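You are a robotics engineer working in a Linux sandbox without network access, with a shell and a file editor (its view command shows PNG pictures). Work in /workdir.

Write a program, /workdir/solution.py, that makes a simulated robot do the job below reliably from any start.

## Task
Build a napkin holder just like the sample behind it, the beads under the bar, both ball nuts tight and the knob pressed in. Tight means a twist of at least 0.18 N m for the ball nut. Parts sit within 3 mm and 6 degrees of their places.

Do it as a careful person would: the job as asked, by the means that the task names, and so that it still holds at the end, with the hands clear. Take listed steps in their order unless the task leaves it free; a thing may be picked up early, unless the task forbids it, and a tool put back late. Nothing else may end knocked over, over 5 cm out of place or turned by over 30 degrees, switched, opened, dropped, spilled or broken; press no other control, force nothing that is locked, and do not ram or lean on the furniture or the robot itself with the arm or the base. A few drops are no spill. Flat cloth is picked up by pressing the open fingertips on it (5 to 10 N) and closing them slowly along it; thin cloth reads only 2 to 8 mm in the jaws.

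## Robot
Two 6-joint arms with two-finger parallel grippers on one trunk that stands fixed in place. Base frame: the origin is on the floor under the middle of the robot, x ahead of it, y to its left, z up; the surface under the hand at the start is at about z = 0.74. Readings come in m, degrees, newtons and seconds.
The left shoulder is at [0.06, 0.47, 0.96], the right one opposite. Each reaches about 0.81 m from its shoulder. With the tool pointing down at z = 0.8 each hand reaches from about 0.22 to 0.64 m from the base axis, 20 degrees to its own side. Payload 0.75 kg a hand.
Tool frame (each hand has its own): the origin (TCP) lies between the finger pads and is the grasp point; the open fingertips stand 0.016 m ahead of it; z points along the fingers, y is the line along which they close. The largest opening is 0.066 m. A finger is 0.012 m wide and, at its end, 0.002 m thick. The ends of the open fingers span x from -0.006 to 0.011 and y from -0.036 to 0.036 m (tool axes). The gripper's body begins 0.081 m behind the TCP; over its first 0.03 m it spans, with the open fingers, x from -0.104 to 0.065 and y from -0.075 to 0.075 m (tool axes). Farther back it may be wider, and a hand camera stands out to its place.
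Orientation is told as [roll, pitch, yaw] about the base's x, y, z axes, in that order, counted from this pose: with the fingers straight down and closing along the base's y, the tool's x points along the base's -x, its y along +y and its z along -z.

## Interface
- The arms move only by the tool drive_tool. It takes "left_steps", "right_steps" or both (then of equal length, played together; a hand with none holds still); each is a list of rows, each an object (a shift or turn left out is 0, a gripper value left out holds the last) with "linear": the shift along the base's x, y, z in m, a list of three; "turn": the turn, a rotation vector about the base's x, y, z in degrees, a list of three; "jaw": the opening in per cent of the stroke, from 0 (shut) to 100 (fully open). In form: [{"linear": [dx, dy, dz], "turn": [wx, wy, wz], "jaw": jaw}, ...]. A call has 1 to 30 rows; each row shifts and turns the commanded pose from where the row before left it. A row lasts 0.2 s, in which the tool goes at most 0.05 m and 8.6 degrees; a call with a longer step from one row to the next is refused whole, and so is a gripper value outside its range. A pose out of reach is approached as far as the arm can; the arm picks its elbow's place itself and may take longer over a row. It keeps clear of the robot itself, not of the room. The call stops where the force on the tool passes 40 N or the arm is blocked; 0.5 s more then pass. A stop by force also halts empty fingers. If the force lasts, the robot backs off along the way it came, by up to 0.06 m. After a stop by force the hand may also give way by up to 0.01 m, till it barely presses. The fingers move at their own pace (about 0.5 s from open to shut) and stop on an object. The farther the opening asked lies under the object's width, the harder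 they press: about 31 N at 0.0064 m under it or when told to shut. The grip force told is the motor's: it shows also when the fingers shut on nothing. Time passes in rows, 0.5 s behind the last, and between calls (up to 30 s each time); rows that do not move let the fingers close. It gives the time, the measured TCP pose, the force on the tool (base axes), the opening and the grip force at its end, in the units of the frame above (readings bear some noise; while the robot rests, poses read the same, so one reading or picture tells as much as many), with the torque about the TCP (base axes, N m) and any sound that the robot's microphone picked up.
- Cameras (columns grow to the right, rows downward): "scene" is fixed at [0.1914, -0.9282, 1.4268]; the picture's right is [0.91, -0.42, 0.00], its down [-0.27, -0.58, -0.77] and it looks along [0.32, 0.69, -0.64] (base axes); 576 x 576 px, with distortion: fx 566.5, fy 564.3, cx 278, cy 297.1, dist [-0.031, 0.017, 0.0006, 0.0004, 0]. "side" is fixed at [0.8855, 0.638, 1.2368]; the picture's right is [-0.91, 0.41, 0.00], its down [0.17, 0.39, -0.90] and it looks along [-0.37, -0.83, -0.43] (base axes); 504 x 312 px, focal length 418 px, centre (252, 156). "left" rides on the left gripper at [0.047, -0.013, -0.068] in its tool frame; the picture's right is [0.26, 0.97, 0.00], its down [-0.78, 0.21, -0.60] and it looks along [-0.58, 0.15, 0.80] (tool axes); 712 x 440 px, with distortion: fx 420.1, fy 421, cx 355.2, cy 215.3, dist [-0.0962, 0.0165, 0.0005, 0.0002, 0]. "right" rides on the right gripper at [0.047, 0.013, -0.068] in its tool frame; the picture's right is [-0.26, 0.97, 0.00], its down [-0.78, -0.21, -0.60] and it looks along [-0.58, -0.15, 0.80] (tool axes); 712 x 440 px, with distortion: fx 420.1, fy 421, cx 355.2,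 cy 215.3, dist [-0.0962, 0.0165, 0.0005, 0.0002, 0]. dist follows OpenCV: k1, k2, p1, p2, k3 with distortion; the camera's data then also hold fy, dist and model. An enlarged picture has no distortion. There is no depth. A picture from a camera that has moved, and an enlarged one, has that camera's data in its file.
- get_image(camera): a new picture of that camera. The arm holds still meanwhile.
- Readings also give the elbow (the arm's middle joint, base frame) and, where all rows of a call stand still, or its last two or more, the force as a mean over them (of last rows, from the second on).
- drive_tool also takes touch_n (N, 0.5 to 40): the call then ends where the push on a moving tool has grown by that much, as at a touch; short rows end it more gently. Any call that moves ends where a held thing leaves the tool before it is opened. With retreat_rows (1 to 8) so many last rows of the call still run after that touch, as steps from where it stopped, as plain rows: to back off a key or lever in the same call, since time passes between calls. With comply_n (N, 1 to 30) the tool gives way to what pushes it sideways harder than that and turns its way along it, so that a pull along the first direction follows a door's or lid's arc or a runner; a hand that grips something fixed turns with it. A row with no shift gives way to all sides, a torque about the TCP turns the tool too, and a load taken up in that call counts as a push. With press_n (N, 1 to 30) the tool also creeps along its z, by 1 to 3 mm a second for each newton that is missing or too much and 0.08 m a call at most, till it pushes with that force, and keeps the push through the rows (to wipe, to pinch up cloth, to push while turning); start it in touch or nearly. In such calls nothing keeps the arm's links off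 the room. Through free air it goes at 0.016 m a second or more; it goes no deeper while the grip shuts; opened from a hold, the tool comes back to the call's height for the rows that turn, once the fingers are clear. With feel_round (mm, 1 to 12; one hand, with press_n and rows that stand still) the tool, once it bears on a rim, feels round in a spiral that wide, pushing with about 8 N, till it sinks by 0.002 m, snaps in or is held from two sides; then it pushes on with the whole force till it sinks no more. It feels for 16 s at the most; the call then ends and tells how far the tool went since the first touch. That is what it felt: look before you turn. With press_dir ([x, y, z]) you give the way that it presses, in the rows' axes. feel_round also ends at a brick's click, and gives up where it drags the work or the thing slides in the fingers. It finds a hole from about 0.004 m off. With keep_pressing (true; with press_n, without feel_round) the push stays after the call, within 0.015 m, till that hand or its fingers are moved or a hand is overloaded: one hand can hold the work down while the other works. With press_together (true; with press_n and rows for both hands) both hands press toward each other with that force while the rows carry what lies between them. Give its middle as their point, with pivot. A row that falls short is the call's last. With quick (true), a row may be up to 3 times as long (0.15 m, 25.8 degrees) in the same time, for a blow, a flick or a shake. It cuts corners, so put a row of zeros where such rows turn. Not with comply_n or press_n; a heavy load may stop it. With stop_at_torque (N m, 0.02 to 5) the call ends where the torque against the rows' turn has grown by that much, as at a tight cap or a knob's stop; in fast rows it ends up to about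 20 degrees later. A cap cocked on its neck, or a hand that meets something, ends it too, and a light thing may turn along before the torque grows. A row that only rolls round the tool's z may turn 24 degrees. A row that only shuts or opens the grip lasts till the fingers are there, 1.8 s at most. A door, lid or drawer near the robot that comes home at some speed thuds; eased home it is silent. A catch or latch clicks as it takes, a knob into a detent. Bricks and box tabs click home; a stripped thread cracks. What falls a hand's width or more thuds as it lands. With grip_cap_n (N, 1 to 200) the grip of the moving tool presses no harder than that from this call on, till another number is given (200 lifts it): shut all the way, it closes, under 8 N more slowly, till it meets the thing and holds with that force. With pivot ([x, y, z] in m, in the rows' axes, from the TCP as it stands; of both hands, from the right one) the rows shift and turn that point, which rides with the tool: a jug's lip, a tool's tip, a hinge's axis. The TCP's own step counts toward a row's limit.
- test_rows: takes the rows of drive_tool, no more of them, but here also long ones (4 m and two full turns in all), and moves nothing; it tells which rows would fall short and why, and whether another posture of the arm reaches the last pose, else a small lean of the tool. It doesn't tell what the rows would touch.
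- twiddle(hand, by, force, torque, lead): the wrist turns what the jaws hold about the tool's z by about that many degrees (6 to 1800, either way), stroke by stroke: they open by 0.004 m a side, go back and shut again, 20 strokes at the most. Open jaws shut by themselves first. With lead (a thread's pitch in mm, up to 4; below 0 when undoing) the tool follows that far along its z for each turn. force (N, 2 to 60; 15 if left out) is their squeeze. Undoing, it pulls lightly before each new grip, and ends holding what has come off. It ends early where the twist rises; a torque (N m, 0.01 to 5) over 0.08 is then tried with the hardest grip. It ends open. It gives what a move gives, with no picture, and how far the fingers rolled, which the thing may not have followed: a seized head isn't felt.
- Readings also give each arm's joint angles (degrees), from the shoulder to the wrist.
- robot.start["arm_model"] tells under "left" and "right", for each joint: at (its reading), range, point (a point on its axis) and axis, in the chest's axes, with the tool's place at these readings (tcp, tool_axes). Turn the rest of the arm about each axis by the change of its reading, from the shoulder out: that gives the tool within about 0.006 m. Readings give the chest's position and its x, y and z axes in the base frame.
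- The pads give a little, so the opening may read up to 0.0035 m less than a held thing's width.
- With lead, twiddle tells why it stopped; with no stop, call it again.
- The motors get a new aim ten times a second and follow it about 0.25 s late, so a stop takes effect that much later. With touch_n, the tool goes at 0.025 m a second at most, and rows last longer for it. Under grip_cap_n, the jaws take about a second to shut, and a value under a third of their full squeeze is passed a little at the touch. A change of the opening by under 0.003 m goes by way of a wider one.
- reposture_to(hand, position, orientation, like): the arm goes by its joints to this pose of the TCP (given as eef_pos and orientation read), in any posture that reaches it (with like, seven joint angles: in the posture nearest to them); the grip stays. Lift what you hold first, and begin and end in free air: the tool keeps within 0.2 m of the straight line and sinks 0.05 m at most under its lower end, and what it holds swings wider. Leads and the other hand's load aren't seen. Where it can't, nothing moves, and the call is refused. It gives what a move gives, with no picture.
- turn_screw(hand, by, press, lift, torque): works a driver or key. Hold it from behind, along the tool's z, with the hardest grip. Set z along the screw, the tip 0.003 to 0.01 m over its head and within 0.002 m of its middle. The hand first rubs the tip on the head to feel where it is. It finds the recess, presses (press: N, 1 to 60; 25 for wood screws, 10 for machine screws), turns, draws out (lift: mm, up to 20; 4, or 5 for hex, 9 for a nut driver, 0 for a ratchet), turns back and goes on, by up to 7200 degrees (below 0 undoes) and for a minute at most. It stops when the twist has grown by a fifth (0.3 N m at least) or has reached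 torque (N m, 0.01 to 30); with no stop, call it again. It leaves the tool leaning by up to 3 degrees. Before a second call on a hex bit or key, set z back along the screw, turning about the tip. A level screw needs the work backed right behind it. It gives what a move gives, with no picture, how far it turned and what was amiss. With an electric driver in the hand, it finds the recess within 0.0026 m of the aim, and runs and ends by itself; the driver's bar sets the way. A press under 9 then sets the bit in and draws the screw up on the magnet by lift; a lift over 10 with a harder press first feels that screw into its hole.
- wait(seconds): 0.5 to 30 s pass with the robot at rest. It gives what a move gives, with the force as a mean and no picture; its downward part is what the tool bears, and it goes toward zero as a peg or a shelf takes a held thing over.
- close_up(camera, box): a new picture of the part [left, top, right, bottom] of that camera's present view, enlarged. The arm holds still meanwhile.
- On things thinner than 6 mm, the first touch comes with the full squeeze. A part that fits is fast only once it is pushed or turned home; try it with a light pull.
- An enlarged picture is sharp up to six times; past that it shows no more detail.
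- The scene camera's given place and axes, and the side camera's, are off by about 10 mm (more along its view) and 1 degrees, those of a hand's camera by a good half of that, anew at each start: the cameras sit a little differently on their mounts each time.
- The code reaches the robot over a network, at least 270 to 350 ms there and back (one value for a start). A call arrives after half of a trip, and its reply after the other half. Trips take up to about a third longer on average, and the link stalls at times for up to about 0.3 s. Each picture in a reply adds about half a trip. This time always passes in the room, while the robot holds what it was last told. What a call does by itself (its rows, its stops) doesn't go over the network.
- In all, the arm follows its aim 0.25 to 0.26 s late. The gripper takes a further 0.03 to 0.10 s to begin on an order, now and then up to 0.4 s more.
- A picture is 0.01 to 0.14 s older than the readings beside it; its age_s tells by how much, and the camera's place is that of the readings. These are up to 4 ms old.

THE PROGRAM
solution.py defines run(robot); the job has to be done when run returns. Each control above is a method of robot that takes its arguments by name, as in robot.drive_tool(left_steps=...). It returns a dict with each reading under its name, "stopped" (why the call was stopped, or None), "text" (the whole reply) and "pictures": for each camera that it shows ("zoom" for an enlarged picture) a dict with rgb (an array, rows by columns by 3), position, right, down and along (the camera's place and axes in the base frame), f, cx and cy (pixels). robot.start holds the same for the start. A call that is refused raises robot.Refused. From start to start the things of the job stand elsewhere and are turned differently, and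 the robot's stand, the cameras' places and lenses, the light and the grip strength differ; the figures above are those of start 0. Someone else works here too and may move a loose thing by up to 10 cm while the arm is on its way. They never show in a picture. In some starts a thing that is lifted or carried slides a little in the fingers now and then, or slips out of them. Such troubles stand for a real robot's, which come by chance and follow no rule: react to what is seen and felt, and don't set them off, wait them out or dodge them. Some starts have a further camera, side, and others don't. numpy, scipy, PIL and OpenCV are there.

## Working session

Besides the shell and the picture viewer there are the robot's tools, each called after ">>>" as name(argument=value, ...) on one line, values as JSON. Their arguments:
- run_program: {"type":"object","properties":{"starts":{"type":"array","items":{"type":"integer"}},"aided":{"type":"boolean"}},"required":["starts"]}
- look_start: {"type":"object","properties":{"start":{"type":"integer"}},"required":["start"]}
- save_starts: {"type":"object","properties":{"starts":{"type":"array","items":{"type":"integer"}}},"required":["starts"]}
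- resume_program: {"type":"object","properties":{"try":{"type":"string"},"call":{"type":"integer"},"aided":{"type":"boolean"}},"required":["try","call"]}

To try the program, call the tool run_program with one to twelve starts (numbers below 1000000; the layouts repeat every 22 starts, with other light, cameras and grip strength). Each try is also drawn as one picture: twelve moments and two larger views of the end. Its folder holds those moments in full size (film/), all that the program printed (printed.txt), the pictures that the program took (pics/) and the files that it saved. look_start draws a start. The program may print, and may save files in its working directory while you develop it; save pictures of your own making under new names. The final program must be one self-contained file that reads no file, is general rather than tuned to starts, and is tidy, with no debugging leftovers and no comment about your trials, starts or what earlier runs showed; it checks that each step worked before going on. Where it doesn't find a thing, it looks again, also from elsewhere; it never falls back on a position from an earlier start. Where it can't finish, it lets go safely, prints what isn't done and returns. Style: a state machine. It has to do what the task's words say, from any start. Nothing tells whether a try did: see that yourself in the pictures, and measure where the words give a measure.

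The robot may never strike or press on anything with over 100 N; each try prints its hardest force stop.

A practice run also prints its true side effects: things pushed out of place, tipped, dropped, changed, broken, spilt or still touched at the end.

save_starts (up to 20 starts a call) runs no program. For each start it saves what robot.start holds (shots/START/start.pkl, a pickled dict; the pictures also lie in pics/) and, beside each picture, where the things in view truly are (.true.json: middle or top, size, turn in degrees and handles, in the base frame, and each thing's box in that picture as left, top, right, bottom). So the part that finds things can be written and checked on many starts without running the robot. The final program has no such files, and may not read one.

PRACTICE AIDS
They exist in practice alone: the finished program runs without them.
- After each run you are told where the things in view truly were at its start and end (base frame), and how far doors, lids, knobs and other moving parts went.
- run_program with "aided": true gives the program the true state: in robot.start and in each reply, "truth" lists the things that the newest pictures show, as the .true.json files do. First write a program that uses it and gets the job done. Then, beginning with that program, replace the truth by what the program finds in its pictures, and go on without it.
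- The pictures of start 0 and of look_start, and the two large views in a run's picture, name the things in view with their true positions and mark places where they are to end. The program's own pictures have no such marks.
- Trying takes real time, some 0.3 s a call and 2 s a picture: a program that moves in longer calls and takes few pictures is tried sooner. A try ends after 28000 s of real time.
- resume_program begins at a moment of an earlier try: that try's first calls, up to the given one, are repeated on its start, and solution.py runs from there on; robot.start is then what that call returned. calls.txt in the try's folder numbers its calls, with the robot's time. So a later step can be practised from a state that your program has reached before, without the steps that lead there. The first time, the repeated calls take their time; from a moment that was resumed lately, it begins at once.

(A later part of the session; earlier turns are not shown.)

```bash
cd /workdir; cat src/e_arm.py src/i_eyes.py
```

```text
# ---------------------------------------------------------------- arms

DEAD_BAND = vec(0.27, 0.65, 0.6, 0.1, 0.2, 0.3) * DEG       # how far a joint's command must lead before it follows
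RUN_UP = vec(0.9, 1.9, 2.0, 0.5, 0.9, 1.6) * DEG           # a swing of the command that surely crosses that band
GIVE = vec(0, 0.13, 0.2, 0.7, 0.6, 0) * DEG                # how far a joint sags for each N m
EASY_LOW = vec(-100, -60, 32, -115, 15, -167) * DEG
EASY_HIGH = vec(100, 63, 150, 115, 118, 167) * DEG
STROKE = 0.066
BEAM = vec(0.183, 0.864)                                    # the front and the top of the beam that carries the shoulders
HAND_BALLS = mm((4, -41, -9, 13), (4, 41, -9, 13), (-41, 0, -149, 45), (28, 0, -115, 23))


def clear_of_beam(T):
    """How far the hand is from the robot's beam, at a pose or a stack of them."""
    centres = T[..., ::2, :3] @ HAND_BALLS[:, :3].T + T[..., ::2, 3:]
    return (np.linalg.norm(np.maximum(centres - BEAM[:, None], 0), axis=-2) - HAND_BALLS[:, 3]).min(-1)


class Trouble(Exception):
    """Something is not as it should be; the job has to get its bearings again."""


class Arm:
    """One arm with its gripper and camera. Poses are true ones; joint angles are as the motors read them."""

    def __init__(self, robot, belief, hand):
        self.robot, self.belief, self.hand = robot, belief, hand
        start = robot.start
        self.kinematics = Kinematics(start["arm_model"][hand], start["chest position"])
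        self.shoulder = self.kinematics.shoulder
        self.told_mount = inv(tool_reading(start, hand)) @ camera_pose(start["pictures"][hand])
        self.names = [hand + " offsets", hand + " stand", hand + " mount"]
        belief.reset(self.names[0], np.zeros(6), vec(1.2, 0.7, 0.7, 2.5, 2.5, 2.5) * DEG)
        belief.reset(self.names[1], np.zeros(6), np.r_[0.008, 0.005, 0.003, vec(0.4, 0.4, 0.01) * DEG])
        belief.reset(self.names[2], np.zeros(6), np.r_[0.005, 0.005, 0.007, vec(0.5, 0.5, 0.5) * DEG])
        self.held = None
        self.read(start)
        self.aim = self.q - self.sag(self.q)
        self.planned = self.q
        self.axis = -UP      # the commanded direction of the fingers

    # what the readings mean

    def read(self, reply):
        told = self.kinematics.from_reading(reply[self.hand + "_joint angles"])
        self.q = self.agreed(told, tool_reading(reply, self.hand), 0.4)
        self.width = reply[self.hand + "_gripper_width"]
        self.squeeze = reply[self.hand + "_finger_force"]
        self.force = np.array(reply[self.hand + "_force"], float)
        self.moment = np.array(reply[self.hand + "_moment"], float)

    def agreed(self, q, told_pose, share):
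        """Joint angles between q and those of a told pose of the tool."""
        J = self.kinematics.jacobian(q) * vec(1, 1, 1, 0.25, 0.25, 0.25)[:, None]
        miss = difference(told_pose, self.kinematics.forward(q)) * vec(1, 1, 1, 0.25, 0.25, 0.25)
        return q + share * np.linalg.solve(J.T @ J + 1e-4 * np.eye(6), J.T @ miss)

    def sag(self, q):
        T, points, axes = self.kinematics.chain(q)
        torque = np.zeros(6)
        for centre, mass, last in (((points[1] + points[2]) / 2, 0.8, 2), ((points[2] + points[3]) / 2, 0.9, 3),
                                   (0.6 * points[3] + 0.4 * T[:3, 3], 0.9, 6)):
            arm = centre - points[:last]
            torque[:last] += 9.8 * mass * (arm[:, 0] * axes[:last, 1] - arm[:, 1] * axes[:last, 0])
        return GIVE * torque

    def stand(self, error):
        R = rot(error[3:])
        return pose(self.shoulder + error[:3] - R @ self.shoulder, R)

    def tool_at(self, q):
        return self.stand(self.belief[self.names[1]]) @ self.kinematics.forward(q + self.belief[self.names[0]])

    def camera_function(self, q):
        return lambda offsets, stand, mount: (self.stand(stand) @ self.kinematics.forward(q + offsets)
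                                              @ nudged(self.told_mount, mount))

    @property
    def T(self):
        return self.tool_at(self.q)

    @property
    def mount(self):
        return nudged(self.told_mount, self.belief[self.names[2]])

    def solve(self, T):
        """The joint readings that put the tool at T, a pose or a stack of them."""
        return self.kinematics.inverse(inv(self.stand(self.belief[self.names[1]])) @ T) - self.belief[self.names[0]]

    def joints_for(self, T, slack=0.0):
        """The joint readings for a pose, or None if it is out of easy reach."""
        q = self.solve(T)
        return q if (q > EASY_LOW - slack).all() and (q < EASY_HIGH + slack).all() and clear_of_beam(T) > 0.003 else None

    def strain(self, T):
        """How awkward each pose of a stack is; infinite out of easy reach."""
        q = self.solve(T)
        room = np.nan_to_num(np.minimum(q - EASY_LOW, EASY_HIGH - q), nan=-1.0)
        room = np.concatenate([room, 15 * (clear_of_beam(T)[..., None] - 0.012)], -1)
        cost = (np.maximum(1 - room / (18 * DEG), 0) ** 2).sum(-1) + np.nan_to_num(0.2 * q[..., 3] ** 2 + 0.03 * q[..., 5] ** 2)
        return np.where((room > 0).all(-1), cost, np.inf)

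    # motion

    def play(self, rows, jaw=None, rest=0, **options):
        """Drive these rows, then stand still for rest rows; a held part that is gone is struck from the world."""
        rows = rows + [{} for _ in range(rest if rows else max(rest, 1))]
        if jaw is not None:
            rows[0] = {**rows[0], "jaw": float(np.clip(jaw / STROKE * 100, 0, 100))}
        for first in range(0, len(rows), 30):
            reply = self.robot.drive_tool(**{self.hand + "_steps": rows[first:first + 30]}, **options)
            self.read(reply)
            log_reply(self, reply)  #dbg
            if reply["stopped"]:
                self.lose_aim()
                break
        part = self.held
        if part and self.width < 0.002:
            part.lose()
            raise Trouble(f"the {part.kind.name} slipped out of the fingers")
        return reply

    def send(self, steps, jaw=None, rest=0, **options):
        """Nudge the commanded pose by these steps, a row or more for each."""
        rows, command = [], self.kinematics.forward(self.aim)
        for step in steps:
            pieces = math.ceil(max(norm(step[:3]) / 0.049, norm(step[3:]) / (8.5 * DEG), 1e-6))
            rows += [{"linear": (step[:3] / pieces).tolist(), "turn": (step[3:] / pieces / DEG).tolist()}] * pieces
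            command, self.axis = nudged(command, step), rot(step[3:]) @ self.axis
        aim = self.kinematics.inverse(command)
        self.aim = self.aim if np.isnan(aim).any() else aim
        return self.play(rows, jaw, rest, **options)

    def lose_aim(self):
        """After the robot has changed its command by itself, tell it from how hard the tool is pushed."""
        self.planned = self.q
        self.aim = self.q - self.sag(self.q) - GIVE * 1.4 * (self.kinematics.jacobian(self.q)[:3].T @ self.force)
        self.axis = self.kinematics.forward(self.aim)[:3, 2]

    def roll(self, angle, rate, **options):
        """Turn the last joint alone by the angle, at most by rate in each row."""
        count = math.ceil(abs(angle) / rate)
        self.aim, self.planned = (q + vec(0, 0, 0, 0, 0, angle) for q in (self.aim, self.planned))
        return self.play([{"turn": (self.axis * angle / count / DEG).tolist()}] * count, **options)

    def bear(self, force, **options):
        """Move the command so that the tool, if it is blocked, presses down the harder by that force, and not sideways."""
        change = GIVE * (self.kinematics.jacobian(self.q)[:3].T @ (-UP * force))
        commands = [self.kinematics.forward(self.aim + change * share) for share in np.linspace(0, 1, 2 + int(abs(force) / 8))]
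        return self.send([difference(b, a) for a, b in zip(commands, commands[1:])], **options)

    def drive(self, path, jaw=None, rest=0, run_up=None, **options):
        """Follow a joint path through free air, the command leading by the joints' sag and friction.

        With run_up, each joint comes to its last angle from the side that those signs give."""
        q = self.planned
        lag = np.clip(self.aim - q + self.sag(q), -DEAD_BAND, DEAD_BAND)
        aims = [self.aim]
        for target in path:
            lag = np.clip(lag + 12 * np.where(np.abs(target - q) > 0.02 * DEG, target - q, 0), -DEAD_BAND, DEAD_BAND)
            q = target
            aims.append(q - self.sag(q) + lag)
        if run_up is not None:
            lag = run_up * DEAD_BAND
            aims[-1:] = [q - self.sag(q) + lag - run_up * RUN_UP * share for share in (1, 1, 0.6, 0.25, 0)]
        commands = [self.kinematics.forward(aim) for aim in aims]
        reply = self.send([difference(b, a) for a, b in zip(commands, commands[1:])], jaw, rest, **options)
        if reply["stopped"]:
            raise Trouble(reply["stopped"])
        self.planned, self.aim = self.q, self.q - self.sag(self.q) + lag

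    def slide(self, shifts, jaw=None, rest=0, turn=np.zeros(3), **options):
        """Shift the command, a row for each shift; the first row also makes the turn."""
        true = self.kinematics.jacobian(self.q + self.belief[self.names[0]])
        told = self.kinematics.jacobian(self.q)
        rates = rot(self.belief[self.names[1]][3:]) @ (true @ np.linalg.inv(told))[:3, :3]
        steps = [np.r_[np.linalg.solve(rates, shift), 0, 0, 0] for shift in shifts]
        steps[0][3:] = turn
        planned = self.kinematics.inverse(nudged(self.kinematics.forward(self.planned), sum(steps)))
        self.planned = self.planned if np.isnan(planned).any() else planned
        return self.send(steps, jaw, rest, **options)

    def straight(self, start, end, step=0.02):
        """The joint path of a straight move, or None where it leaves the arm's reach."""
        d = difference(end, start)
        n = math.ceil(max(norm(d[:3]) / step, norm(d[3:]) / (7 * DEG), 1e-6))
        path = [self.joints_for(nudged(start, d * (i + 1) / n), 4 * DEG) for i in range(n)]
        return None if any(q is None for q in path) else path

    def swing(self, start, end, step=0.04):
        """The joint path of a move by the joints, eased at its end."""
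        samples = [self.kinematics.forward(start + (end - start) * s) for s in np.linspace(0, 1, 7)]
        rates = np.array([difference(a, b) for a, b in zip(samples, samples[1:])]) * 6
        n = math.ceil(max(np.linalg.norm(rates[:, :3], axis=1).max() / step,
                          np.linalg.norm(rates[:, 3:], axis=1).max() / (7.6 * DEG), np.abs(end - start).max() / (12 * DEG), 1e-6))
        shares = np.r_[np.arange(1, n) / n, 1 - 0.3 / n, 1] if n > 1 else [1.0]
        return [start + (end - start) * s for s in shares]

    def sides(self, q, direction):
        """The way in which each joint turns as the tool goes on in that direction."""
        rates = np.linalg.solve(self.kinematics.jacobian(q), np.r_[direction, 0, 0, 0])
        return np.where(rates > -0.3, 1.0, -1.0)

    def settle(self, T, point, within, span=0.0):
        """Bring a point of the tool so near over where the pose T has it, ready to go down; span weighs the tool's turn.

        The joints stick and slip, so the tool comes in afresh, always from the same side, until it happens to stop right."""
        place = apply(T, point)
        side = unit(np.cross(UP, place - self.shoulder))
        for attempt in range(8):
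            miss, turn = place - apply(self.T, point), difference(T, self.T)[3:]
            if norm(np.r_[miss[:2], 0.15 * miss[2], span * turn * vec(0.3, 0.3, 1)]) < within * (1 + 0.08 * attempt):
                break
            share, turn = (1.0, 0.75, 0.55)[min(attempt, 2)], turn * (norm(turn) > 0.3 * DEG)
            miss = place - apply(nudged(self.T, np.r_[0, 0, 0, turn]), point)
            self.slide([0.018 * UP, miss * share - 0.007 * side, np.zeros(3), 0.007 * side - 0.006 * UP] + [-0.004 * UP] * 3,
                       rest=1, turn=turn * share)
            self.planned = self.q
        log("  settle", attempt, miss * 1e3, difference(T, self.T)[3:] / DEG)  #dbg


# ---------------------------------------------------------------- looking

WORK = vec(0.17, -0.78, TABLE_Z), vec(0.85, 0.5, TRAY_Z)     # where the arms can get at things
SURE, LIKELY = 0.8, 0.5                                      # the worth of a fit beyond doubt, and of one worth a closer look


class Eyes:
    """Takes the pictures and keeps the belief and the world in step with them."""

    def __init__(self, robot, belief, world):
        self.robot, self.belief, self.world = robot, belief, world
        self.told_scene = camera_pose(robot.start["pictures"]["scene"])
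        belief.reset("scene", np.zeros(6), np.r_[0.01, 0.01, 0.015, vec(1, 1, 1) * DEG])
        self.refuted = []

    def scene_camera(self, error):
        return nudged(self.told_scene, error)

    def scene_views(self, corners=None):
        """The scene camera's picture, followed by enlargements that cover the table between two corners."""
        views = [View(self.robot.get_image(camera="scene")["pictures"]["scene"])]
        self.align(views)
        if corners is not None:
            x, y = np.meshgrid(*(np.arange(corners[0][i], corners[1][i], 0.02) for i in (0, 1)))
            for box in tiles(views[0], views[0].project(np.c_[x.ravel(), y.ravel(), np.full(x.size, TRAY_Z)])):
                views.append(View(self.robot.close_up(camera="scene", box=box)["pictures"]["zoom"]))
                views[-1].T = views[0].T @ inv(self.told_scene) @ views[-1].T
        return views

    def align(self, views):
        """Give the scene camera's views the pose that it is now believed to have."""
        change = self.scene_camera(self.belief["scene"]) @ inv(views[0].T)
        for view in views:
            view.T = change @ view.T

    def sighting(self, fixture, assumed, camera, names):
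        """The pose at which the fixture appears to a camera that is assumed to stand at a given pose."""
        return (lambda *values: assumed @ inv(camera(*values[:-1])) @ level_pose(values[-1], fixture.level)), names + [fixture.name]

    def find_fixture(self, fixture, views, camera, names, corners=WORK):
        """Search the views for a fixture, whatever was known of its place; tells whether it was found."""
        taken = [other for other in self.world.fixtures if other is not fixture and other.found]
        fit = spot_fixture(views, fixture, self.world.dressed(fixture), corners, taken)
        if fit:
            self.belief.reset(fixture.name, vec(*fit.T[:2, 3], yaw_of(fit.T)), vec(0.05, 0.05, 0.2))
            seen, noise = fit.measurement()
            self.belief.update(*self.sighting(fixture, views[0].T, camera, names), seen, noise + spread(0.0005, 0.1))
        return fit is not None

    def confirm(self, fixture, views):
        """Tells whether the scene camera's views show a fixture where it is believed to stand."""
        function, names = self.sighting(fixture, views[0].T, self.scene_camera, ["scene"])
        flat = overhead(views, *around(fixture.T[:3, 3], 0.23), 0.0015)
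        fit = locate(flat, self.world.dressed(fixture), fixture.T, spread((0.004, 0.004, 0.003), (0.5, 0.5, 1.5)),
                     self.world.screens(flat, fixture.T, 0.2, fixture, *(part for part in self.world.parts if part.seat)))
        log("confirm", fixture.name, "%.2f/%d" % (fit.support, fit.count), difference(fit.T, fixture.T) * U6)  #dbg
        if fit.support < 0.55:
            return False
        self.belief.loosen(fixture.name, vec(0.001, 0.001, 0.5 * DEG))
        seen, noise = fit.measurement()
        return self.belief.update(function, names, seen, noise + spread(0.001, 0.2), 60) < 60

    def base_drawn(self, T, rod):
        """The base has been drawn to about T by a rod, and may have turned about that more or less than foreseen."""
        self.belief.reset("base", vec(*T[:2, 3], yaw_of(T)), vec(0.003, 0.003, 0.01))
        swivel = np.r_[np.cross(UP, -T[:3, :3] @ RODS[rod])[:2], 1] * 6 * DEG
        self.belief.covariance[np.ix_(*[self.belief.slots["base"]] * 2)] += np.outer(swivel, swivel)

    def hand_view(self, arm, picture=None):
        picture = picture or self.robot.get_image(camera=arm.hand)["pictures"][arm.hand]
        arm.q = arm.agreed(arm.q, camera_pose(picture) @ inv(arm.told_mount), 0.5)
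        view = View(picture)
        view.T = arm.mount
        view.blind = cv2.dilate(view.covered(finger_solids(arm.width), SAME).astype(np.uint8), np.ones((7, 7), np.uint8)) > 0
        view.T = arm.T @ arm.mount
        return view

    def learn_mount(self, arm, picture=None):
        """Tell from the outline of the fingers how the camera sits on the hand; tells whether they were made out."""
        view = View(picture or self.robot.get_image(camera=arm.hand)["pictures"][arm.hand])
        assumed = view.T = arm.mount
        fit = locate(view, [(finger_edges(arm.width), SAME)], SAME, spread(0.007, 0.6, assumed[:3, 3], SAME))
        log("mount", arm.hand, fit.support, fit.count)  #dbg
        if fit.support > 0.5:
            seen, noise = fit.measurement()
            self.belief.update(lambda error: assumed @ inv(nudged(arm.told_mount, error)), arm.names[2:], seen,
                               noise + spread(0.0004, 0.25))
        return fit.support > 0.5

    def look(self, arm):
        """Take a picture with the hand's camera and learn from the fixtures in it.

        view.marks lists those that were made out, view.missed those that should have been and were not."""
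        view = self.hand_view(arm)
        camera = arm.camera_function(arm.q)
        report = []  #dbg
        for fixture in self.world.fixtures[:3]:
            self.belief.loosen(fixture.name, fixture.loose)
            function, names = self.sighting(fixture, view.T, camera, arm.names)
            T, doubt = self.belief.predict(function, names)
            screens = self.world.screens(view, T, 0.2, fixture)
            if len(contour(view, fixture.members, T, screens)[0]) < 70:
                continue
            floor = spread(0.0002, 0.04, view.T[:3, 3], T)
            doubt = doubt * 2 + floor * 4
            fit = locate(view, fixture.members, T, doubt, screens, np.trace(doubt[:3, :3]) > 0.003 ** 2)
            if fit.support < 0.7:
                shifted_fit = locate(view, fixture.members, T, doubt + spread((0.012, 0.012, 1e-4), (0.01, 0.01, 5)), screens)
                if shifted_fit.support > max(fit.support + 0.12, 0.65) and shifted_fit.count > 100:
                    fit = shifted_fit
                    self.belief.loosen(fixture.name, vec(0.02, 0.02, 0.15))
                    report.append("shifted")  #dbg
            seen, noise = fit.measurement()
            surprise = -1  #dbg
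            if fit.support > 0.55:
                surprise = self.belief.update(function, names, seen, noise + floor, 30)
                if surprise > 30 and fit.support > 0.7:
                    self.belief.loosen(fixture.name, vec(0.005, 0.005, 0.05))
                    surprise = self.belief.update(function, names, seen, noise + floor, 60)
                    report.append("loosened")  #dbg
                if surprise < 60:
                    view.marks.append(fixture)
                view.T = arm.T @ arm.mount
            if fixture not in view.marks and fit.count > 120:
                view.missed.append(fixture)
            report.append("%s %.2f/%d/%.0f" % (fixture.name, fit.support, fit.count, surprise))  #dbg
        log("look", arm.hand, *report)  #dbg
        note_view(self, arm, view)  #dbg
        return view

    def check_hold(self, view, arm):
        """Measure how the held part sits in the fingers; tells whether it could be made out."""
        part = arm.held
        pad = apply(arm.T, TIP - mm(0, 0, 3))
        fits = []
        for shift, turn in ((0.001, 2.0), (0.004, 9.0)):
            axes = np.kron(np.eye(2), arm.T[:3, :3])
            doubt = carried(axes @ spread((shift, 0.0004, shift), (0.7, turn, 0.7)) @ axes.T, pad, part.T[:3, 3])
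            fits.append(locate(view, part.members, part.T, doubt, (), shift > 0.002))
            if fits[0].support > 0.8:
                break
        fit = fits[-1] if fits[-1].support > fits[0].support + 0.08 else fits[0]
        log("hold", part.kind.name, [(round(f.support, 2), f.count) for f in fits], difference(inv(arm.T) @ fit.T, part.local) * U6)  #dbg
        if fit.support > 0.5:
            part.move(fit.T, arm=arm)
        note_part(part)  #dbg
        return fit.support > 0.5

    def inspect(self, view, seat, least=LIKELY):
        """Measure how high the part stands in a seat; tells whether it is there."""
        part = seat.part
        T = pose(seat.T[:3, 3] + UP * (part.T - seat.T)[2, 3], part.T[:3, :3])
        tilt = 2.5 if part.kind.length > 0.06 else 1.0
        doubt = spread((0.0005, 0.0005, 0.003), (tilt, tilt, 0.7), T[:3, 3] - UP * part.kind.depth, T)
        fit = match_part(view, self.world, part, T, doubt)
        log("inspect", part.kind.name, "%.2f %.2f/%d" % (fit.worth, fit.support, fit.count), difference(fit.T, pose(seat.T[:3, 3], T[:3, :3])) * U6)  #dbg
        if fit.worth > least:
            part.move(fit.T, seat)
        note_part(part)  #dbg
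        return fit.worth > least

    def search(self, view, part, zone):
        """The best fit of a loose part in an overhead view, among all the ways in which it can lie."""
        kind, best = part.kind, None
        for rests in (kind.rests[:1], kind.rests[1:]) if kind.length > 0.05 else (kind.rests,):
            if rests and (best is None or best.worth < SURE):
                best = max(spot_part(view, self.world, part, rests, 4, zone) + [best] * bool(best), key=lambda fit: fit.worth, default=None)
        return best

    def refind(self, view, part, reach):
        """Find a part in a hand's picture, within reach of where it was thought to be; tells whether it is there."""
        T, world = part.T, self.world
        fit = match_part(view, world, part, T, spread((0.002, 0.002, 0.0005), (0.7, 0.7, 1) if part.seat else (1.5, 1.5, 2)))
        log("refind", part.kind.name, "%.2f %.2f/%d" % (fit.worth, fit.support, fit.count), difference(fit.T, T) * U6)  #dbg
        seated = part.seat is not None and fit.worth > LIKELY
        if not seated and (fit.worth < SURE or part.kind.length > 0.1):
            flat = overhead([view], *around(T[:3, 3], reach + part.kind.length / 2 + 0.01), 0.001)
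            rough = self.search(flat, part, lambda points: np.linalg.norm((points - T[:3, 3])[:, :2], axis=1) < reach)
            if rough:
                turned = pose(UP * nearest_rest(part.kind, rough.T)[0][2, 3], rough.T[:3, :3])
                other = identify(view, world, Relief(world.things(part)), part, view.project(rough.T[:3, 3]), turned)
                log("  other", "%.2f %.2f %.2f/%d" % (rough.worth, other.worth, other.support, other.count), difference(other.T, T) * U6)  #dbg
                fit = other if other.worth > fit.worth + 0.02 else fit
        found = fit.worth > LIKELY and fit.count > 30
        if found:
            part.move(fit.T, part.seat if seated else None)
        note_part(part)  #dbg
        return found

    def find_parts(self, views, parts, margin, corners=WORK):
        """Make sure of these parts, and look for the missing ones in the rack and up to margin outside the fixtures' outline."""
        world = self.world
        flat = overhead(views, *corners, 0.001)
        for part in [part for part in parts if part.local is not None]:
            if match_part(flat, world, part, part.T, spread((0.003, 0.003, 0.001), (0.7, 0.7, 2))).worth < 0.8 * LIKELY:
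                log("gone", part.kind.name, part.T[:3, 3])  #dbg
                part.lose()
        self.find_stored(flat, parts)
        for part in sorted(parts, key=lambda part: -part.kind.length):
            def zone(points):
                allowed = world.beyond(points) < margin
                for kind, place in self.refuted:
                    allowed &= kind is not part.kind or np.linalg.norm((points - place)[:, :2], axis=1) > 0.015
                return allowed
            if part.local is None:
                fit = self.search(flat, part, zone)
                log("search", part.kind.name, fit and (round(fit.worth, 2), fit.T[:3, 3] * 1e3, fit.T[2, :3]))  #dbg
                if fit and fit.worth > (0.72 if part.kind.tint in (PALE, DARK) else LIKELY):
                    part.move(fit.T)

    def find_seated(self, view, parts, seats):
        """Look for missing parts in these seats."""
        for seat, part in itertools.product(seats, parts):
            if not seat.part and part.local is None and part.kind is seat.kind:
                part.move(seat.T, seat)
                if not self.inspect(view, seat, 0.62):
                    part.move(None)

    def find_stored(self, view, parts):
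        for seat in self.world.stores:
            kinds = SPINDLES if seat.kind in SPINDLES else [seat.kind]
            missing = [part for part in parts if part.local is None and part.kind in kinds]
            if missing and not seat.part:
                fits = {part.kind: match_part(view, self.world, part, seat.T, spread(0.001, 0.5), False) for part in missing}
                fit = next(iter(fits.values()))
                if fit.support > 0.62 and fit.count > 20:
                    light, _, yellow = np.median(view.hues()[within(view, fit.pixels)], 0)
                    wood = np.median(view.hues()[::5, ::5, 2][~view.blind[::5, ::5]])
                    kind = seat.kind if len(kinds) == 1 else SPINDLES[int(light + 3 * (yellow - wood) > -0.25)]
                    log("stored", kind.name, "%.2f %.2f" % (fit.support, light + 3 * (yellow - wood)))  #dbg
                    for part in [part for part in missing if part.kind is kind][:1]:
                        part.move(seat.T, seat)
```

```bash
cd /workdir; cat src/f_kit.py src/g_world.py
```

```text
# ---------------------------------------------------------------- kinds of parts

TEAL = (-2.5, -3.0, -0.6), (1.5, -0.22, 0.4)        # bounds on the hues of View.hues
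BRASS = (-1.8, 0.05, 0.52), (1.5, 0.8, 3.0), (0.5, -0.05, 0.28), (2.0, 0.25, 3.0)
PALE = (-0.7, 0.08, 0.1), (1.2, 0.42, 0.58)
DARK = (-3.0, 0.06, -0.1), (-0.2, 0.55, 0.4)
WALNUT = (-1.5, 0.1, -0.1), (0.05, 0.5, 0.3)
GREY_GREEN = (-0.4, -0.16, -0.15), (1.0, 0.1, 0.24)

TIP = mm(3.1, 0, 16)                                # the middle of the fingertips' ends, in the tool's axes
ON_SIDE = rot_x(math.pi / 2)
HALF_TURNS = [np.eye(3), rot_z(math.pi), rot_x(math.pi), rot_y(math.pi)]


def turns(step, over=360):
    return [rot_z(a * DEG) for a in range(0, over, step)]


class Grasp:
    """A way to pinch a part: the tool's pose T in the part's axes, the width there, and the gap left beside it when open.

    With a fitting grasp the part can be put in its place. A skewed one turns into its plain one as the fingers shut."""

    def __init__(self, T, width, cost=0.0, fitting=True, gap=4 * MM, plain=None):
        self.T, self.width, self.cost, self.fitting, self.gap, self.plain = T, width, cost, fitting, gap, plain or self


def pinch(width, floor, tilt, along=0, cost=0.0, fitting=True, frame=np.eye(3), skews=()):
    """Grasps that close along the frame's y, tilted along its x, with the fingers' lowest corner at the height floor."""
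    t = tilt * DEG
    T = pose(mm(along + 3.5 * math.sin(t), 0, floor + 5 * abs(math.sin(t))), tool_axes(0, t)) @ pose(-TIP)
    plain = Grasp(pose(R=frame) @ T, width * MM, cost + ((tilt - 6) / 35) ** 2, fitting)
    grasps, middle = [plain], pose(mm(along, 0, floor + 4))
    for yaw, lean in skews:
        skewed = shifted(middle @ pose(R=rot_z(yaw * DEG) @ rot_x(lean * DEG)) @ inv(middle) @ T, mm(0, 0, 0.1 * abs(lean)))
        grasps.append(Grasp(pose(R=frame) @ skewed, plain.width, abs(yaw) / 10 + abs(lean) / 5, fitting,
                            (4 + 0.1 * abs(yaw) + 0.08 * abs(lean)) * MM, plain))
    return grasps


class Kind:
    """What is known of a sort of part: its looks, the turns that leave it the same, how it can lie and be held."""

    def __init__(self, name, shape, tint, alike, rests, grasps, stands=True):
        self.name, self.shape, self.tint, self.grasps, self.stands = name, shape, tint, sum(grasps, []), stands
        self.alike = np.array([pose(R=R) for R in alike])
        self.rests = [pose(mm(0, 0, height), R) for R, height in rests]
        corners = np.vstack(shape.solids)
        self.low, self.high = corners.min(0), corners.max(0)
        self.length, self.depth = float((self.high - self.low).max()), -self.low[2]
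        self.round = len(alike) > 4
        steps = [np.linspace(a, b, math.ceil((b - a) / 0.014) + 1) for a, b in zip(self.low, self.high)]
        self.bulk = np.array(list(itertools.product(*steps)))

    def resting(self, rests):
        """These rests, turned about the vertical in steps so fine that one of them matches."""
        step = 3 if self.length > 0.1 else 6 if self.length > 0.05 else 15
        poses = []
        for rest in rests:
            over = step if self.round and abs(rest[2, 2]) > 0.99 else 360 if len(self.alike) == 24 else 180
            poses += [pose(R=R) @ rest for R in turns(step, over)]
        return poses


def ring_kind(name, tint, shape, radius, half_height, floor):
    grasps = [pinch(2 * radius, floor + raised, tilt, cost=0.5 * raised)
              for tilt in (-45, -30, -15, 0, 8, 16, 24, 32, 45, 60) for raised in (0, 1.5)]
    grasps += [pinch(2 * radius, floor + raised, tilt, fitting=False) for tilt in (-90, -75, 75, 90) for raised in (0, 2)]
    grasps += [pinch(2 * half_height, -2, tilt, along, 1.0, False, ON_SIDE) for tilt in (0, 20) for along in (-3, 0, 3)]
    return Kind(name, shape, tint, [R @ F for R in turns(15) for F in HALF_TURNS[::2]],
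                [(np.eye(3), half_height), (ON_SIDE, radius)], grasps)


def strip_kind(name, tint, shape, half_width, places):
    skews = sorted({(yaw * k, lean * j) for yaw, lean in ((12, 0), (24, 0), (0, 8), (0, 15), (15, 8), (24, 15))
                    for k in (-1, 1) for j in (-1, 1)})
    grasps = [pinch(2 * half_width, -4.5, tilt, along, (along / 25) ** 2 * 0.5, abs(along) <= 22, skews=skews * (tilt > 10))
              for tilt in (-15, 0, 10, 20, 30, 38) for along in places]
    grasps += [pinch(2 * half_width, -1.5, tilt, along, 1.5 + (along / 25) ** 2 * 0.5, abs(along) <= 22)
               for tilt in (0, 15) for along in places]
    grasps += [pinch(12, 2, tilt, along, (along / 25) ** 2 * 0.5, False, ON_SIDE) for tilt in (0, 15, 30) for along in places]
    return Kind(name, shape, tint, HALF_TURNS, [(np.eye(3), 6), (ON_SIDE, half_width)], grasps)


def spindle_kind(name, tint):
    grasps = [pinch(13, floor, tilt, cost=cost + 1.5 * (tilt < -9)) for floor, cost in ((-3, 0.0), (7, 0.3), (22.5, 1.2))
              for tilt in (-55, -40, -8, 0, 6, 12, 18, 28, 40, 55)]
    return Kind(name, spindle_shape(), tint, [R @ F for R in turns(15) for F in HALF_TURNS[::2]], [(ON_SIDE, 6.5)],
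                grasps, stands=False)


BEAD = ring_kind("bead", TEAL, bead_shape(), 9.4, 6, -4.5)
COLLAR = ring_kind("collar", BRASS, collar_shape(), 8, 4, -2.8)
BAR = strip_kind("bar", TEAL, bar_shape(), 12, (-84, -55, -22, 0, 22, 55, 84))
RAIL = strip_kind("rail", PALE, rail_shape(), 11, (-68, -45, -18, 0, 18, 45, 68))
DARK_SPINDLE = spindle_kind("dark spindle", DARK)
PALE_SPINDLE = spindle_kind("pale spindle", PALE)
PLATE = Kind("name plate", plate_shape(), PALE, HALF_TURNS[:2], [(np.eye(3), 14), (ON_SIDE, 3)],
             [pinch(6, 2, tilt, along, (along / 20) ** 2 * 0.5, skews=[(0, lean) for lean in (-6, 6, -11, 11, -16, 16)])
              for tilt in (-15, 0, 10, 20, 30, 40, 50) for along in (-28, -14, 0, 14, 28)])
NUT = Kind("ball nut", nut_shape(), DARK, turns(15), [(np.eye(3), 12.5)],
           [pinch(25, -7, 0, along=-3.1)] + [pinch(25, -7, tilt, fitting=False) for tilt in (-15, 12, 24, 35)])
KNOB = Kind("knob", knob_shape(), BRASS, turns(15), [(np.eye(3), 0), (rot_x(100 * DEG), 7.5), (rot_x(math.pi), 23)],
            [pinch(22, 12, tilt) for tilt in (-50, -35, -15, 0, 8, 16, 24, 35, 50)], stands=False)
SPINDLES = (DARK_SPINDLE, PALE_SPINDLE)


# ---------------------------------------------------------------- the holder


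class Seat:
    """A place for a part in a fixture. Going down, the part first meets something at the first of the heights entries."""

    def __init__(self, kind, local, entries, push):
        self.kind, self.local, self.entries, self.push = kind, local, mm(*entries), push
        self.fixture, self.part, self.done, self.failures = None, None, False, 0

    @property
    def T(self):
        return self.fixture.T @ self.local


def holder_seats(spindle_kinds):
    """The holder's seats in the order of work; the spindles' kinds are listed hole by hole."""
    def on_rods(kind, height, entries, push, R=None):
        return [Seat(kind, pose((x, 0, height * MM), R), entries, push) for x in (-ROD_X, ROD_X)]
    holes = [(x, y, 30 * MM) for x in (-ROD_X, ROD_X) for y in HOLES_Y]
    return [on_rods(BEAD, 6, [91.5], 0),
            [Seat(BAR, pose(mm(0, 0, 18)), [79.5], 0)],
            [Seat(kind, pose(hole), [10.5], 14) for kind, hole in zip(spindle_kinds, holes)],
            [Seat(PLATE, pose((0, SLOT_Y, 17.8 * MM)), [8], 20)],
            on_rods(RAIL, 66, [31.5, 10.5], 30, rot_z(math.pi / 2)),
            on_rods(COLLAR, 76, [19.5], 0),
            on_rods(NUT, 92.5, [11.5], 0),
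            [Seat(KNOB, pose(mm(0, 0, 24)), [8], 28)]]


def rack_seats():
    sockets = [Seat(PALE_SPINDLE, pose(mm(x, y, 30)), [10.5], 0) for x in (-30, 40) for y in (-84, -28, 28, 84)]
    return sockets + [Seat(PLATE, pose(mm(110, 0, 17.8), rot_z(math.pi / 2)), [8], 0)]


SLOT = slot_shape()
BASE_MEMBERS = [(base_shape(), SAME), (SLOT, pose((0, SLOT_Y, 0)))]
TRAY_MEMBERS = [(block_shape(150, 120, 16), SAME)]
RACK_MEMBERS = TRAY_MEMBERS + [(SLOT, pose(mm(110, 0, 0), rot_z(math.pi / 2)))] + [
    (peg_shape(), pose(mm(-105, y, 0))) for y in (-84, -28, 28, 84)]
ON_PLINTH = pose(mm(0, 0, 20), rot_z(-35 * DEG))
SAMPLE_MEMBERS = [(block_shape(123, 128, 40), SAME)] + [(shape, ON_PLINTH @ M) for shape, M in BASE_MEMBERS + [
    (seat.kind.shape, seat.local) for group in holder_seats(SPINDLES * 4) for seat in group]]


# ---------------------------------------------------------------- what stands on the table

AREA = vec(0.12, -0.86, TABLE_Z), vec(1.12, 0.62, TRAY_Z)


class Fixture:
    """A thing that stands flat on the table; its place is part of the belief. Its origin is the middle of its top."""

    def __init__(self, name, belief, members, level, tint, loose):
        self.name, self.belief, self.members, self.level, self.tint, self.loose = name, belief, members, level, tint, loose

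    @property
    def found(self):
        return self.name in self.belief.slots

    @property
    def T(self):
        return level_pose(self.belief[self.name], self.level)

    @property
    def corners(self):
        return apply(self.T, self.members[0][0].solids[0][[1, 3, 7, 5]])


class Part:
    """A part that lies loose, sits in a seat, or is held; unseen, it has no pose."""

    def __init__(self, kind):
        self.kind, self.members = kind, [(kind.shape, SAME)]
        self.local, self.seat, self.arm = None, None, None
        self.grasp, self.failed = None, []      # how it is held, and the arms and grasps with which something went wrong
        self.last_seen = None

    def lose(self):
        self.last_seen = self.T[:3, 3]
        self.move(None)

    def move(self, T, seat=None, arm=None):
        if self.seat:
            self.seat.part, self.seat.done = None, False
        if self.arm:
            self.arm.held = None
        self.seat, self.arm = seat, arm
        self.local = inv(seat.fixture.T) @ T if seat else inv(arm.T) @ T if arm else T
        if seat:
            seat.part = self
        if arm:
            arm.held = self

    @property
    def T(self):
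        return self.seat.fixture.T @ self.local if self.seat else self.arm.T @ self.local if self.arm else self.local

    @property
    def done(self):
        return bool(self.seat and self.seat.done)


def nearest_rest(kind, T):
    """The way of lying that is nearest to the pose, and the direction in the part that would then point up."""
    options = [(rest, up) for rest in kind.rests for up in kind.alike[:, :3, :3] @ rest[2, :3]]
    return max(options, key=lambda option: option[1] @ T[2, :3])


class Relief:
    """The height of things over the table, in mm on a grid of 1 mm."""

    def __init__(self, things, ground=None):
        size = np.round((AREA[1] - AREA[0])[:2] / MM).astype(int)
        self.heights = {0: ground.heights[0].copy() if ground else np.zeros(size, np.uint8)}
        for thing in things:
            for shape, M in thing.members:
                self.add(shape, thing.T @ M)

    def add(self, shape, T):
        grid = self.heights[0]
        for corners, planes in zip(shape.solids, shape.planes()):
            cells = (apply(T, corners) - AREA[0])[:, :2] / MM
            low, high = np.clip([np.floor(cells.min(0)), np.ceil(cells.max(0))], 0, grid.shape).astype(int)
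            x, y = (AREA[0][i] + (np.arange(low[i], high[i]) + 0.5) * MM - T[i, 3] for i in (0, 1))
            top, bottom = np.full((len(x), len(y)), 1.0), np.full((len(x), len(y)), -1.0)
            for (nx, ny, nz), offset in zip(planes[:, :3] @ T[:3, :3].T, planes[:, 3]):
                z = -(nx * x[:, None] + ny * y[None, :] + offset) / (nz if abs(nz) > 1e-6 else 1e-6)
                top, bottom = (top, np.maximum(bottom, z)) if nz < -1e-6 else (np.minimum(top, z), bottom)
            height = np.where(top > bottom, np.clip(np.round((top + T[2, 3] - TABLE_Z) / MM), 0, 255), 0)
            window = grid[low[0]:high[0], low[1]:high[1]]
            np.maximum(window, height.astype(np.uint8), out=window)

    def grown(self, margin):
        if margin not in self.heights:
            step = min(margin, 2 - margin % 2)
            kernel = cv2.getStructuringElement(cv2.MORPH_RECT if margin % 8 in (1, 6) else cv2.MORPH_ELLIPSE, (2 * step + 1,) * 2)
            self.heights[margin] = cv2.dilate(self.grown(margin - step), kernel)
        return self.heights[margin]

    def cells(self, points):
        size = self.heights[0].shape
        x, y = (np.clip(((points[..., i] - AREA[0][i]) * 1000).astype(np.int32), 0, size[i] - 1) for i in (0, 1))
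        return x * size[1] + y

    def top(self, points, margin=0):
        """The highest level within margin mm of each point."""
        return TABLE_Z + self.grown(margin).take(self.cells(points)) * MM

    def rooms(self, points, *margins):
        """For each margin, how far the lowest of each set of points is above what stands within so many mm of it."""
        cells, heights = self.cells(points), ((points[..., 2] - TABLE_Z) / MM).astype(np.float32)
        return [(heights - self.grown(margin).take(cells)).min(-1) * MM for margin in margins]

    def lay(self, kind, T):
        """The pose in which a part comes to rest if lowered from T; a long one may lean on an edge."""
        rest, up = nearest_rest(kind, T)
        level = pose(T[:3, 3], turn_between(T[:3, :3] @ up, UP) @ T[:3, :3])
        if kind.length < 0.08:
            ring = np.array([T[:3, 3] + 5 * MM * heading(a) for a in range(7)])
            return shifted(level, UP * (np.median(self.top(ring)) + rest[2, 3] - T[2, 3]))
        steps = [np.linspace(a + 0.0005, b - 0.0005, math.ceil((b - a) / 0.003)) for a, b in zip(kind.low, kind.high)]
        steps[np.abs(up).argmax()] = [0.0]
        sole, laid = np.array(list(itertools.product(*steps))) - up * rest[2, 3], level
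        for _ in range(2):
            points = apply(laid, sole)
            plane = linprog((0, 0, 1), -np.c_[points[:, :2] - points[:, :2].mean(0), np.ones(len(points))], -self.top(points),
                            bounds=[(-1, 1), (-1, 1), (0, 2)]).x
            normal = unit(vec(-plane[0], -plane[1], 1))
            laid = pose((T[0, 3], T[1, 3], plane[2] + rest[2, 3] * normal[2]), turn_between(UP, normal) @ level[:3, :3])
        return laid


class World:
    """The fixtures, the parts and their seats."""

    def __init__(self, belief):
        self.base = Fixture("base", belief, BASE_MEMBERS, BASE_Z, WALNUT, vec(0.4 * MM, 0.4 * MM, 0.2 * DEG))
        still = vec(0.1 * MM, 0.1 * MM, 0.03 * DEG)
        self.rack = Fixture("rack", belief, RACK_MEMBERS, TRAY_Z, GREY_GREEN, still)
        self.tray = Fixture("tray", belief, TRAY_MEMBERS, TRAY_Z, GREY_GREEN, still)
        self.sample = Fixture("sample", belief, SAMPLE_MEMBERS, PLINTH_Z, TEAL, still)
        self.fixtures = [self.base, self.rack, self.tray, self.sample]
        self.stores = rack_seats()
        for seat in self.stores:
            seat.fixture = self.rack
        self.stages, self.parts, self.outline = [], [], None

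    def lay_out(self, spindle_kinds):
        self.stages = holder_seats(spindle_kinds)
        for seat in self.seats:
            seat.fixture = self.base
        self.parts = [Part(seat.kind) for seat in self.seats]
        self.outline = ConvexHull(np.vstack([fixture.corners for fixture in self.fixtures])[:, :2]).equations

    @property
    def seats(self):
        return [seat for stage in self.stages for seat in stage]

    @property
    def stage(self):
        """The seats that are to be filled next."""
        return next(([seat for seat in stage if not seat.done] for stage in self.stages if not all(seat.done for seat in stage)), [])

    @property
    def missing(self):
        """The parts for those seats whose places are not known."""
        return [part for part in self.parts if part.local is None and any(seat.kind is part.kind for seat in self.stage)]

    def dressed(self, fixture):
        """The shapes of a fixture with the parts that sit in it; the rack's are all taken to be there until parts are known."""
        seats = [seat for seat in self.stores + self.seats if seat.fixture is fixture and (seat.part or not self.parts)]
        return fixture.members + [(seat.kind.shape, seat.local) for seat in seats]

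    def things(self, *without):
        """All that stands on the table at a known place."""
        known = [fixture for fixture in self.fixtures if fixture.found]
        known += [part for part in self.parts if part.local is not None and not part.arm]
        return [thing for thing in known if thing not in without]

    def screens(self, view, T, size, *without):
        """The shapes that may hide, from the view, some of what is within size of T."""
        eye = view.T[:3, 3]
        sight, distance = unit(T[:3, 3] - eye), norm(T[:3, 3] - eye)
        found = []
        for thing in self.things(*without) + [part for part in self.parts if part.arm and part not in without]:
            for shape, M in thing.members:
                M = thing.T @ M
                offset = M[:3, 3] - eye
                if norm(np.cross(offset, sight)) < shape.radius() + size * min(1.0, (offset @ sight + shape.radius()) / distance):
                    found.append((shape, M, 0.0015 if isinstance(thing, Part) else -0.001))
        return found

    def beyond(self, points):
        """How far points lie outside the outline of the fixtures, within which there surely is table."""
        return (points[..., :2] @ self.outline[:, :2].T + self.outline[:, 2]).max(-1)
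```

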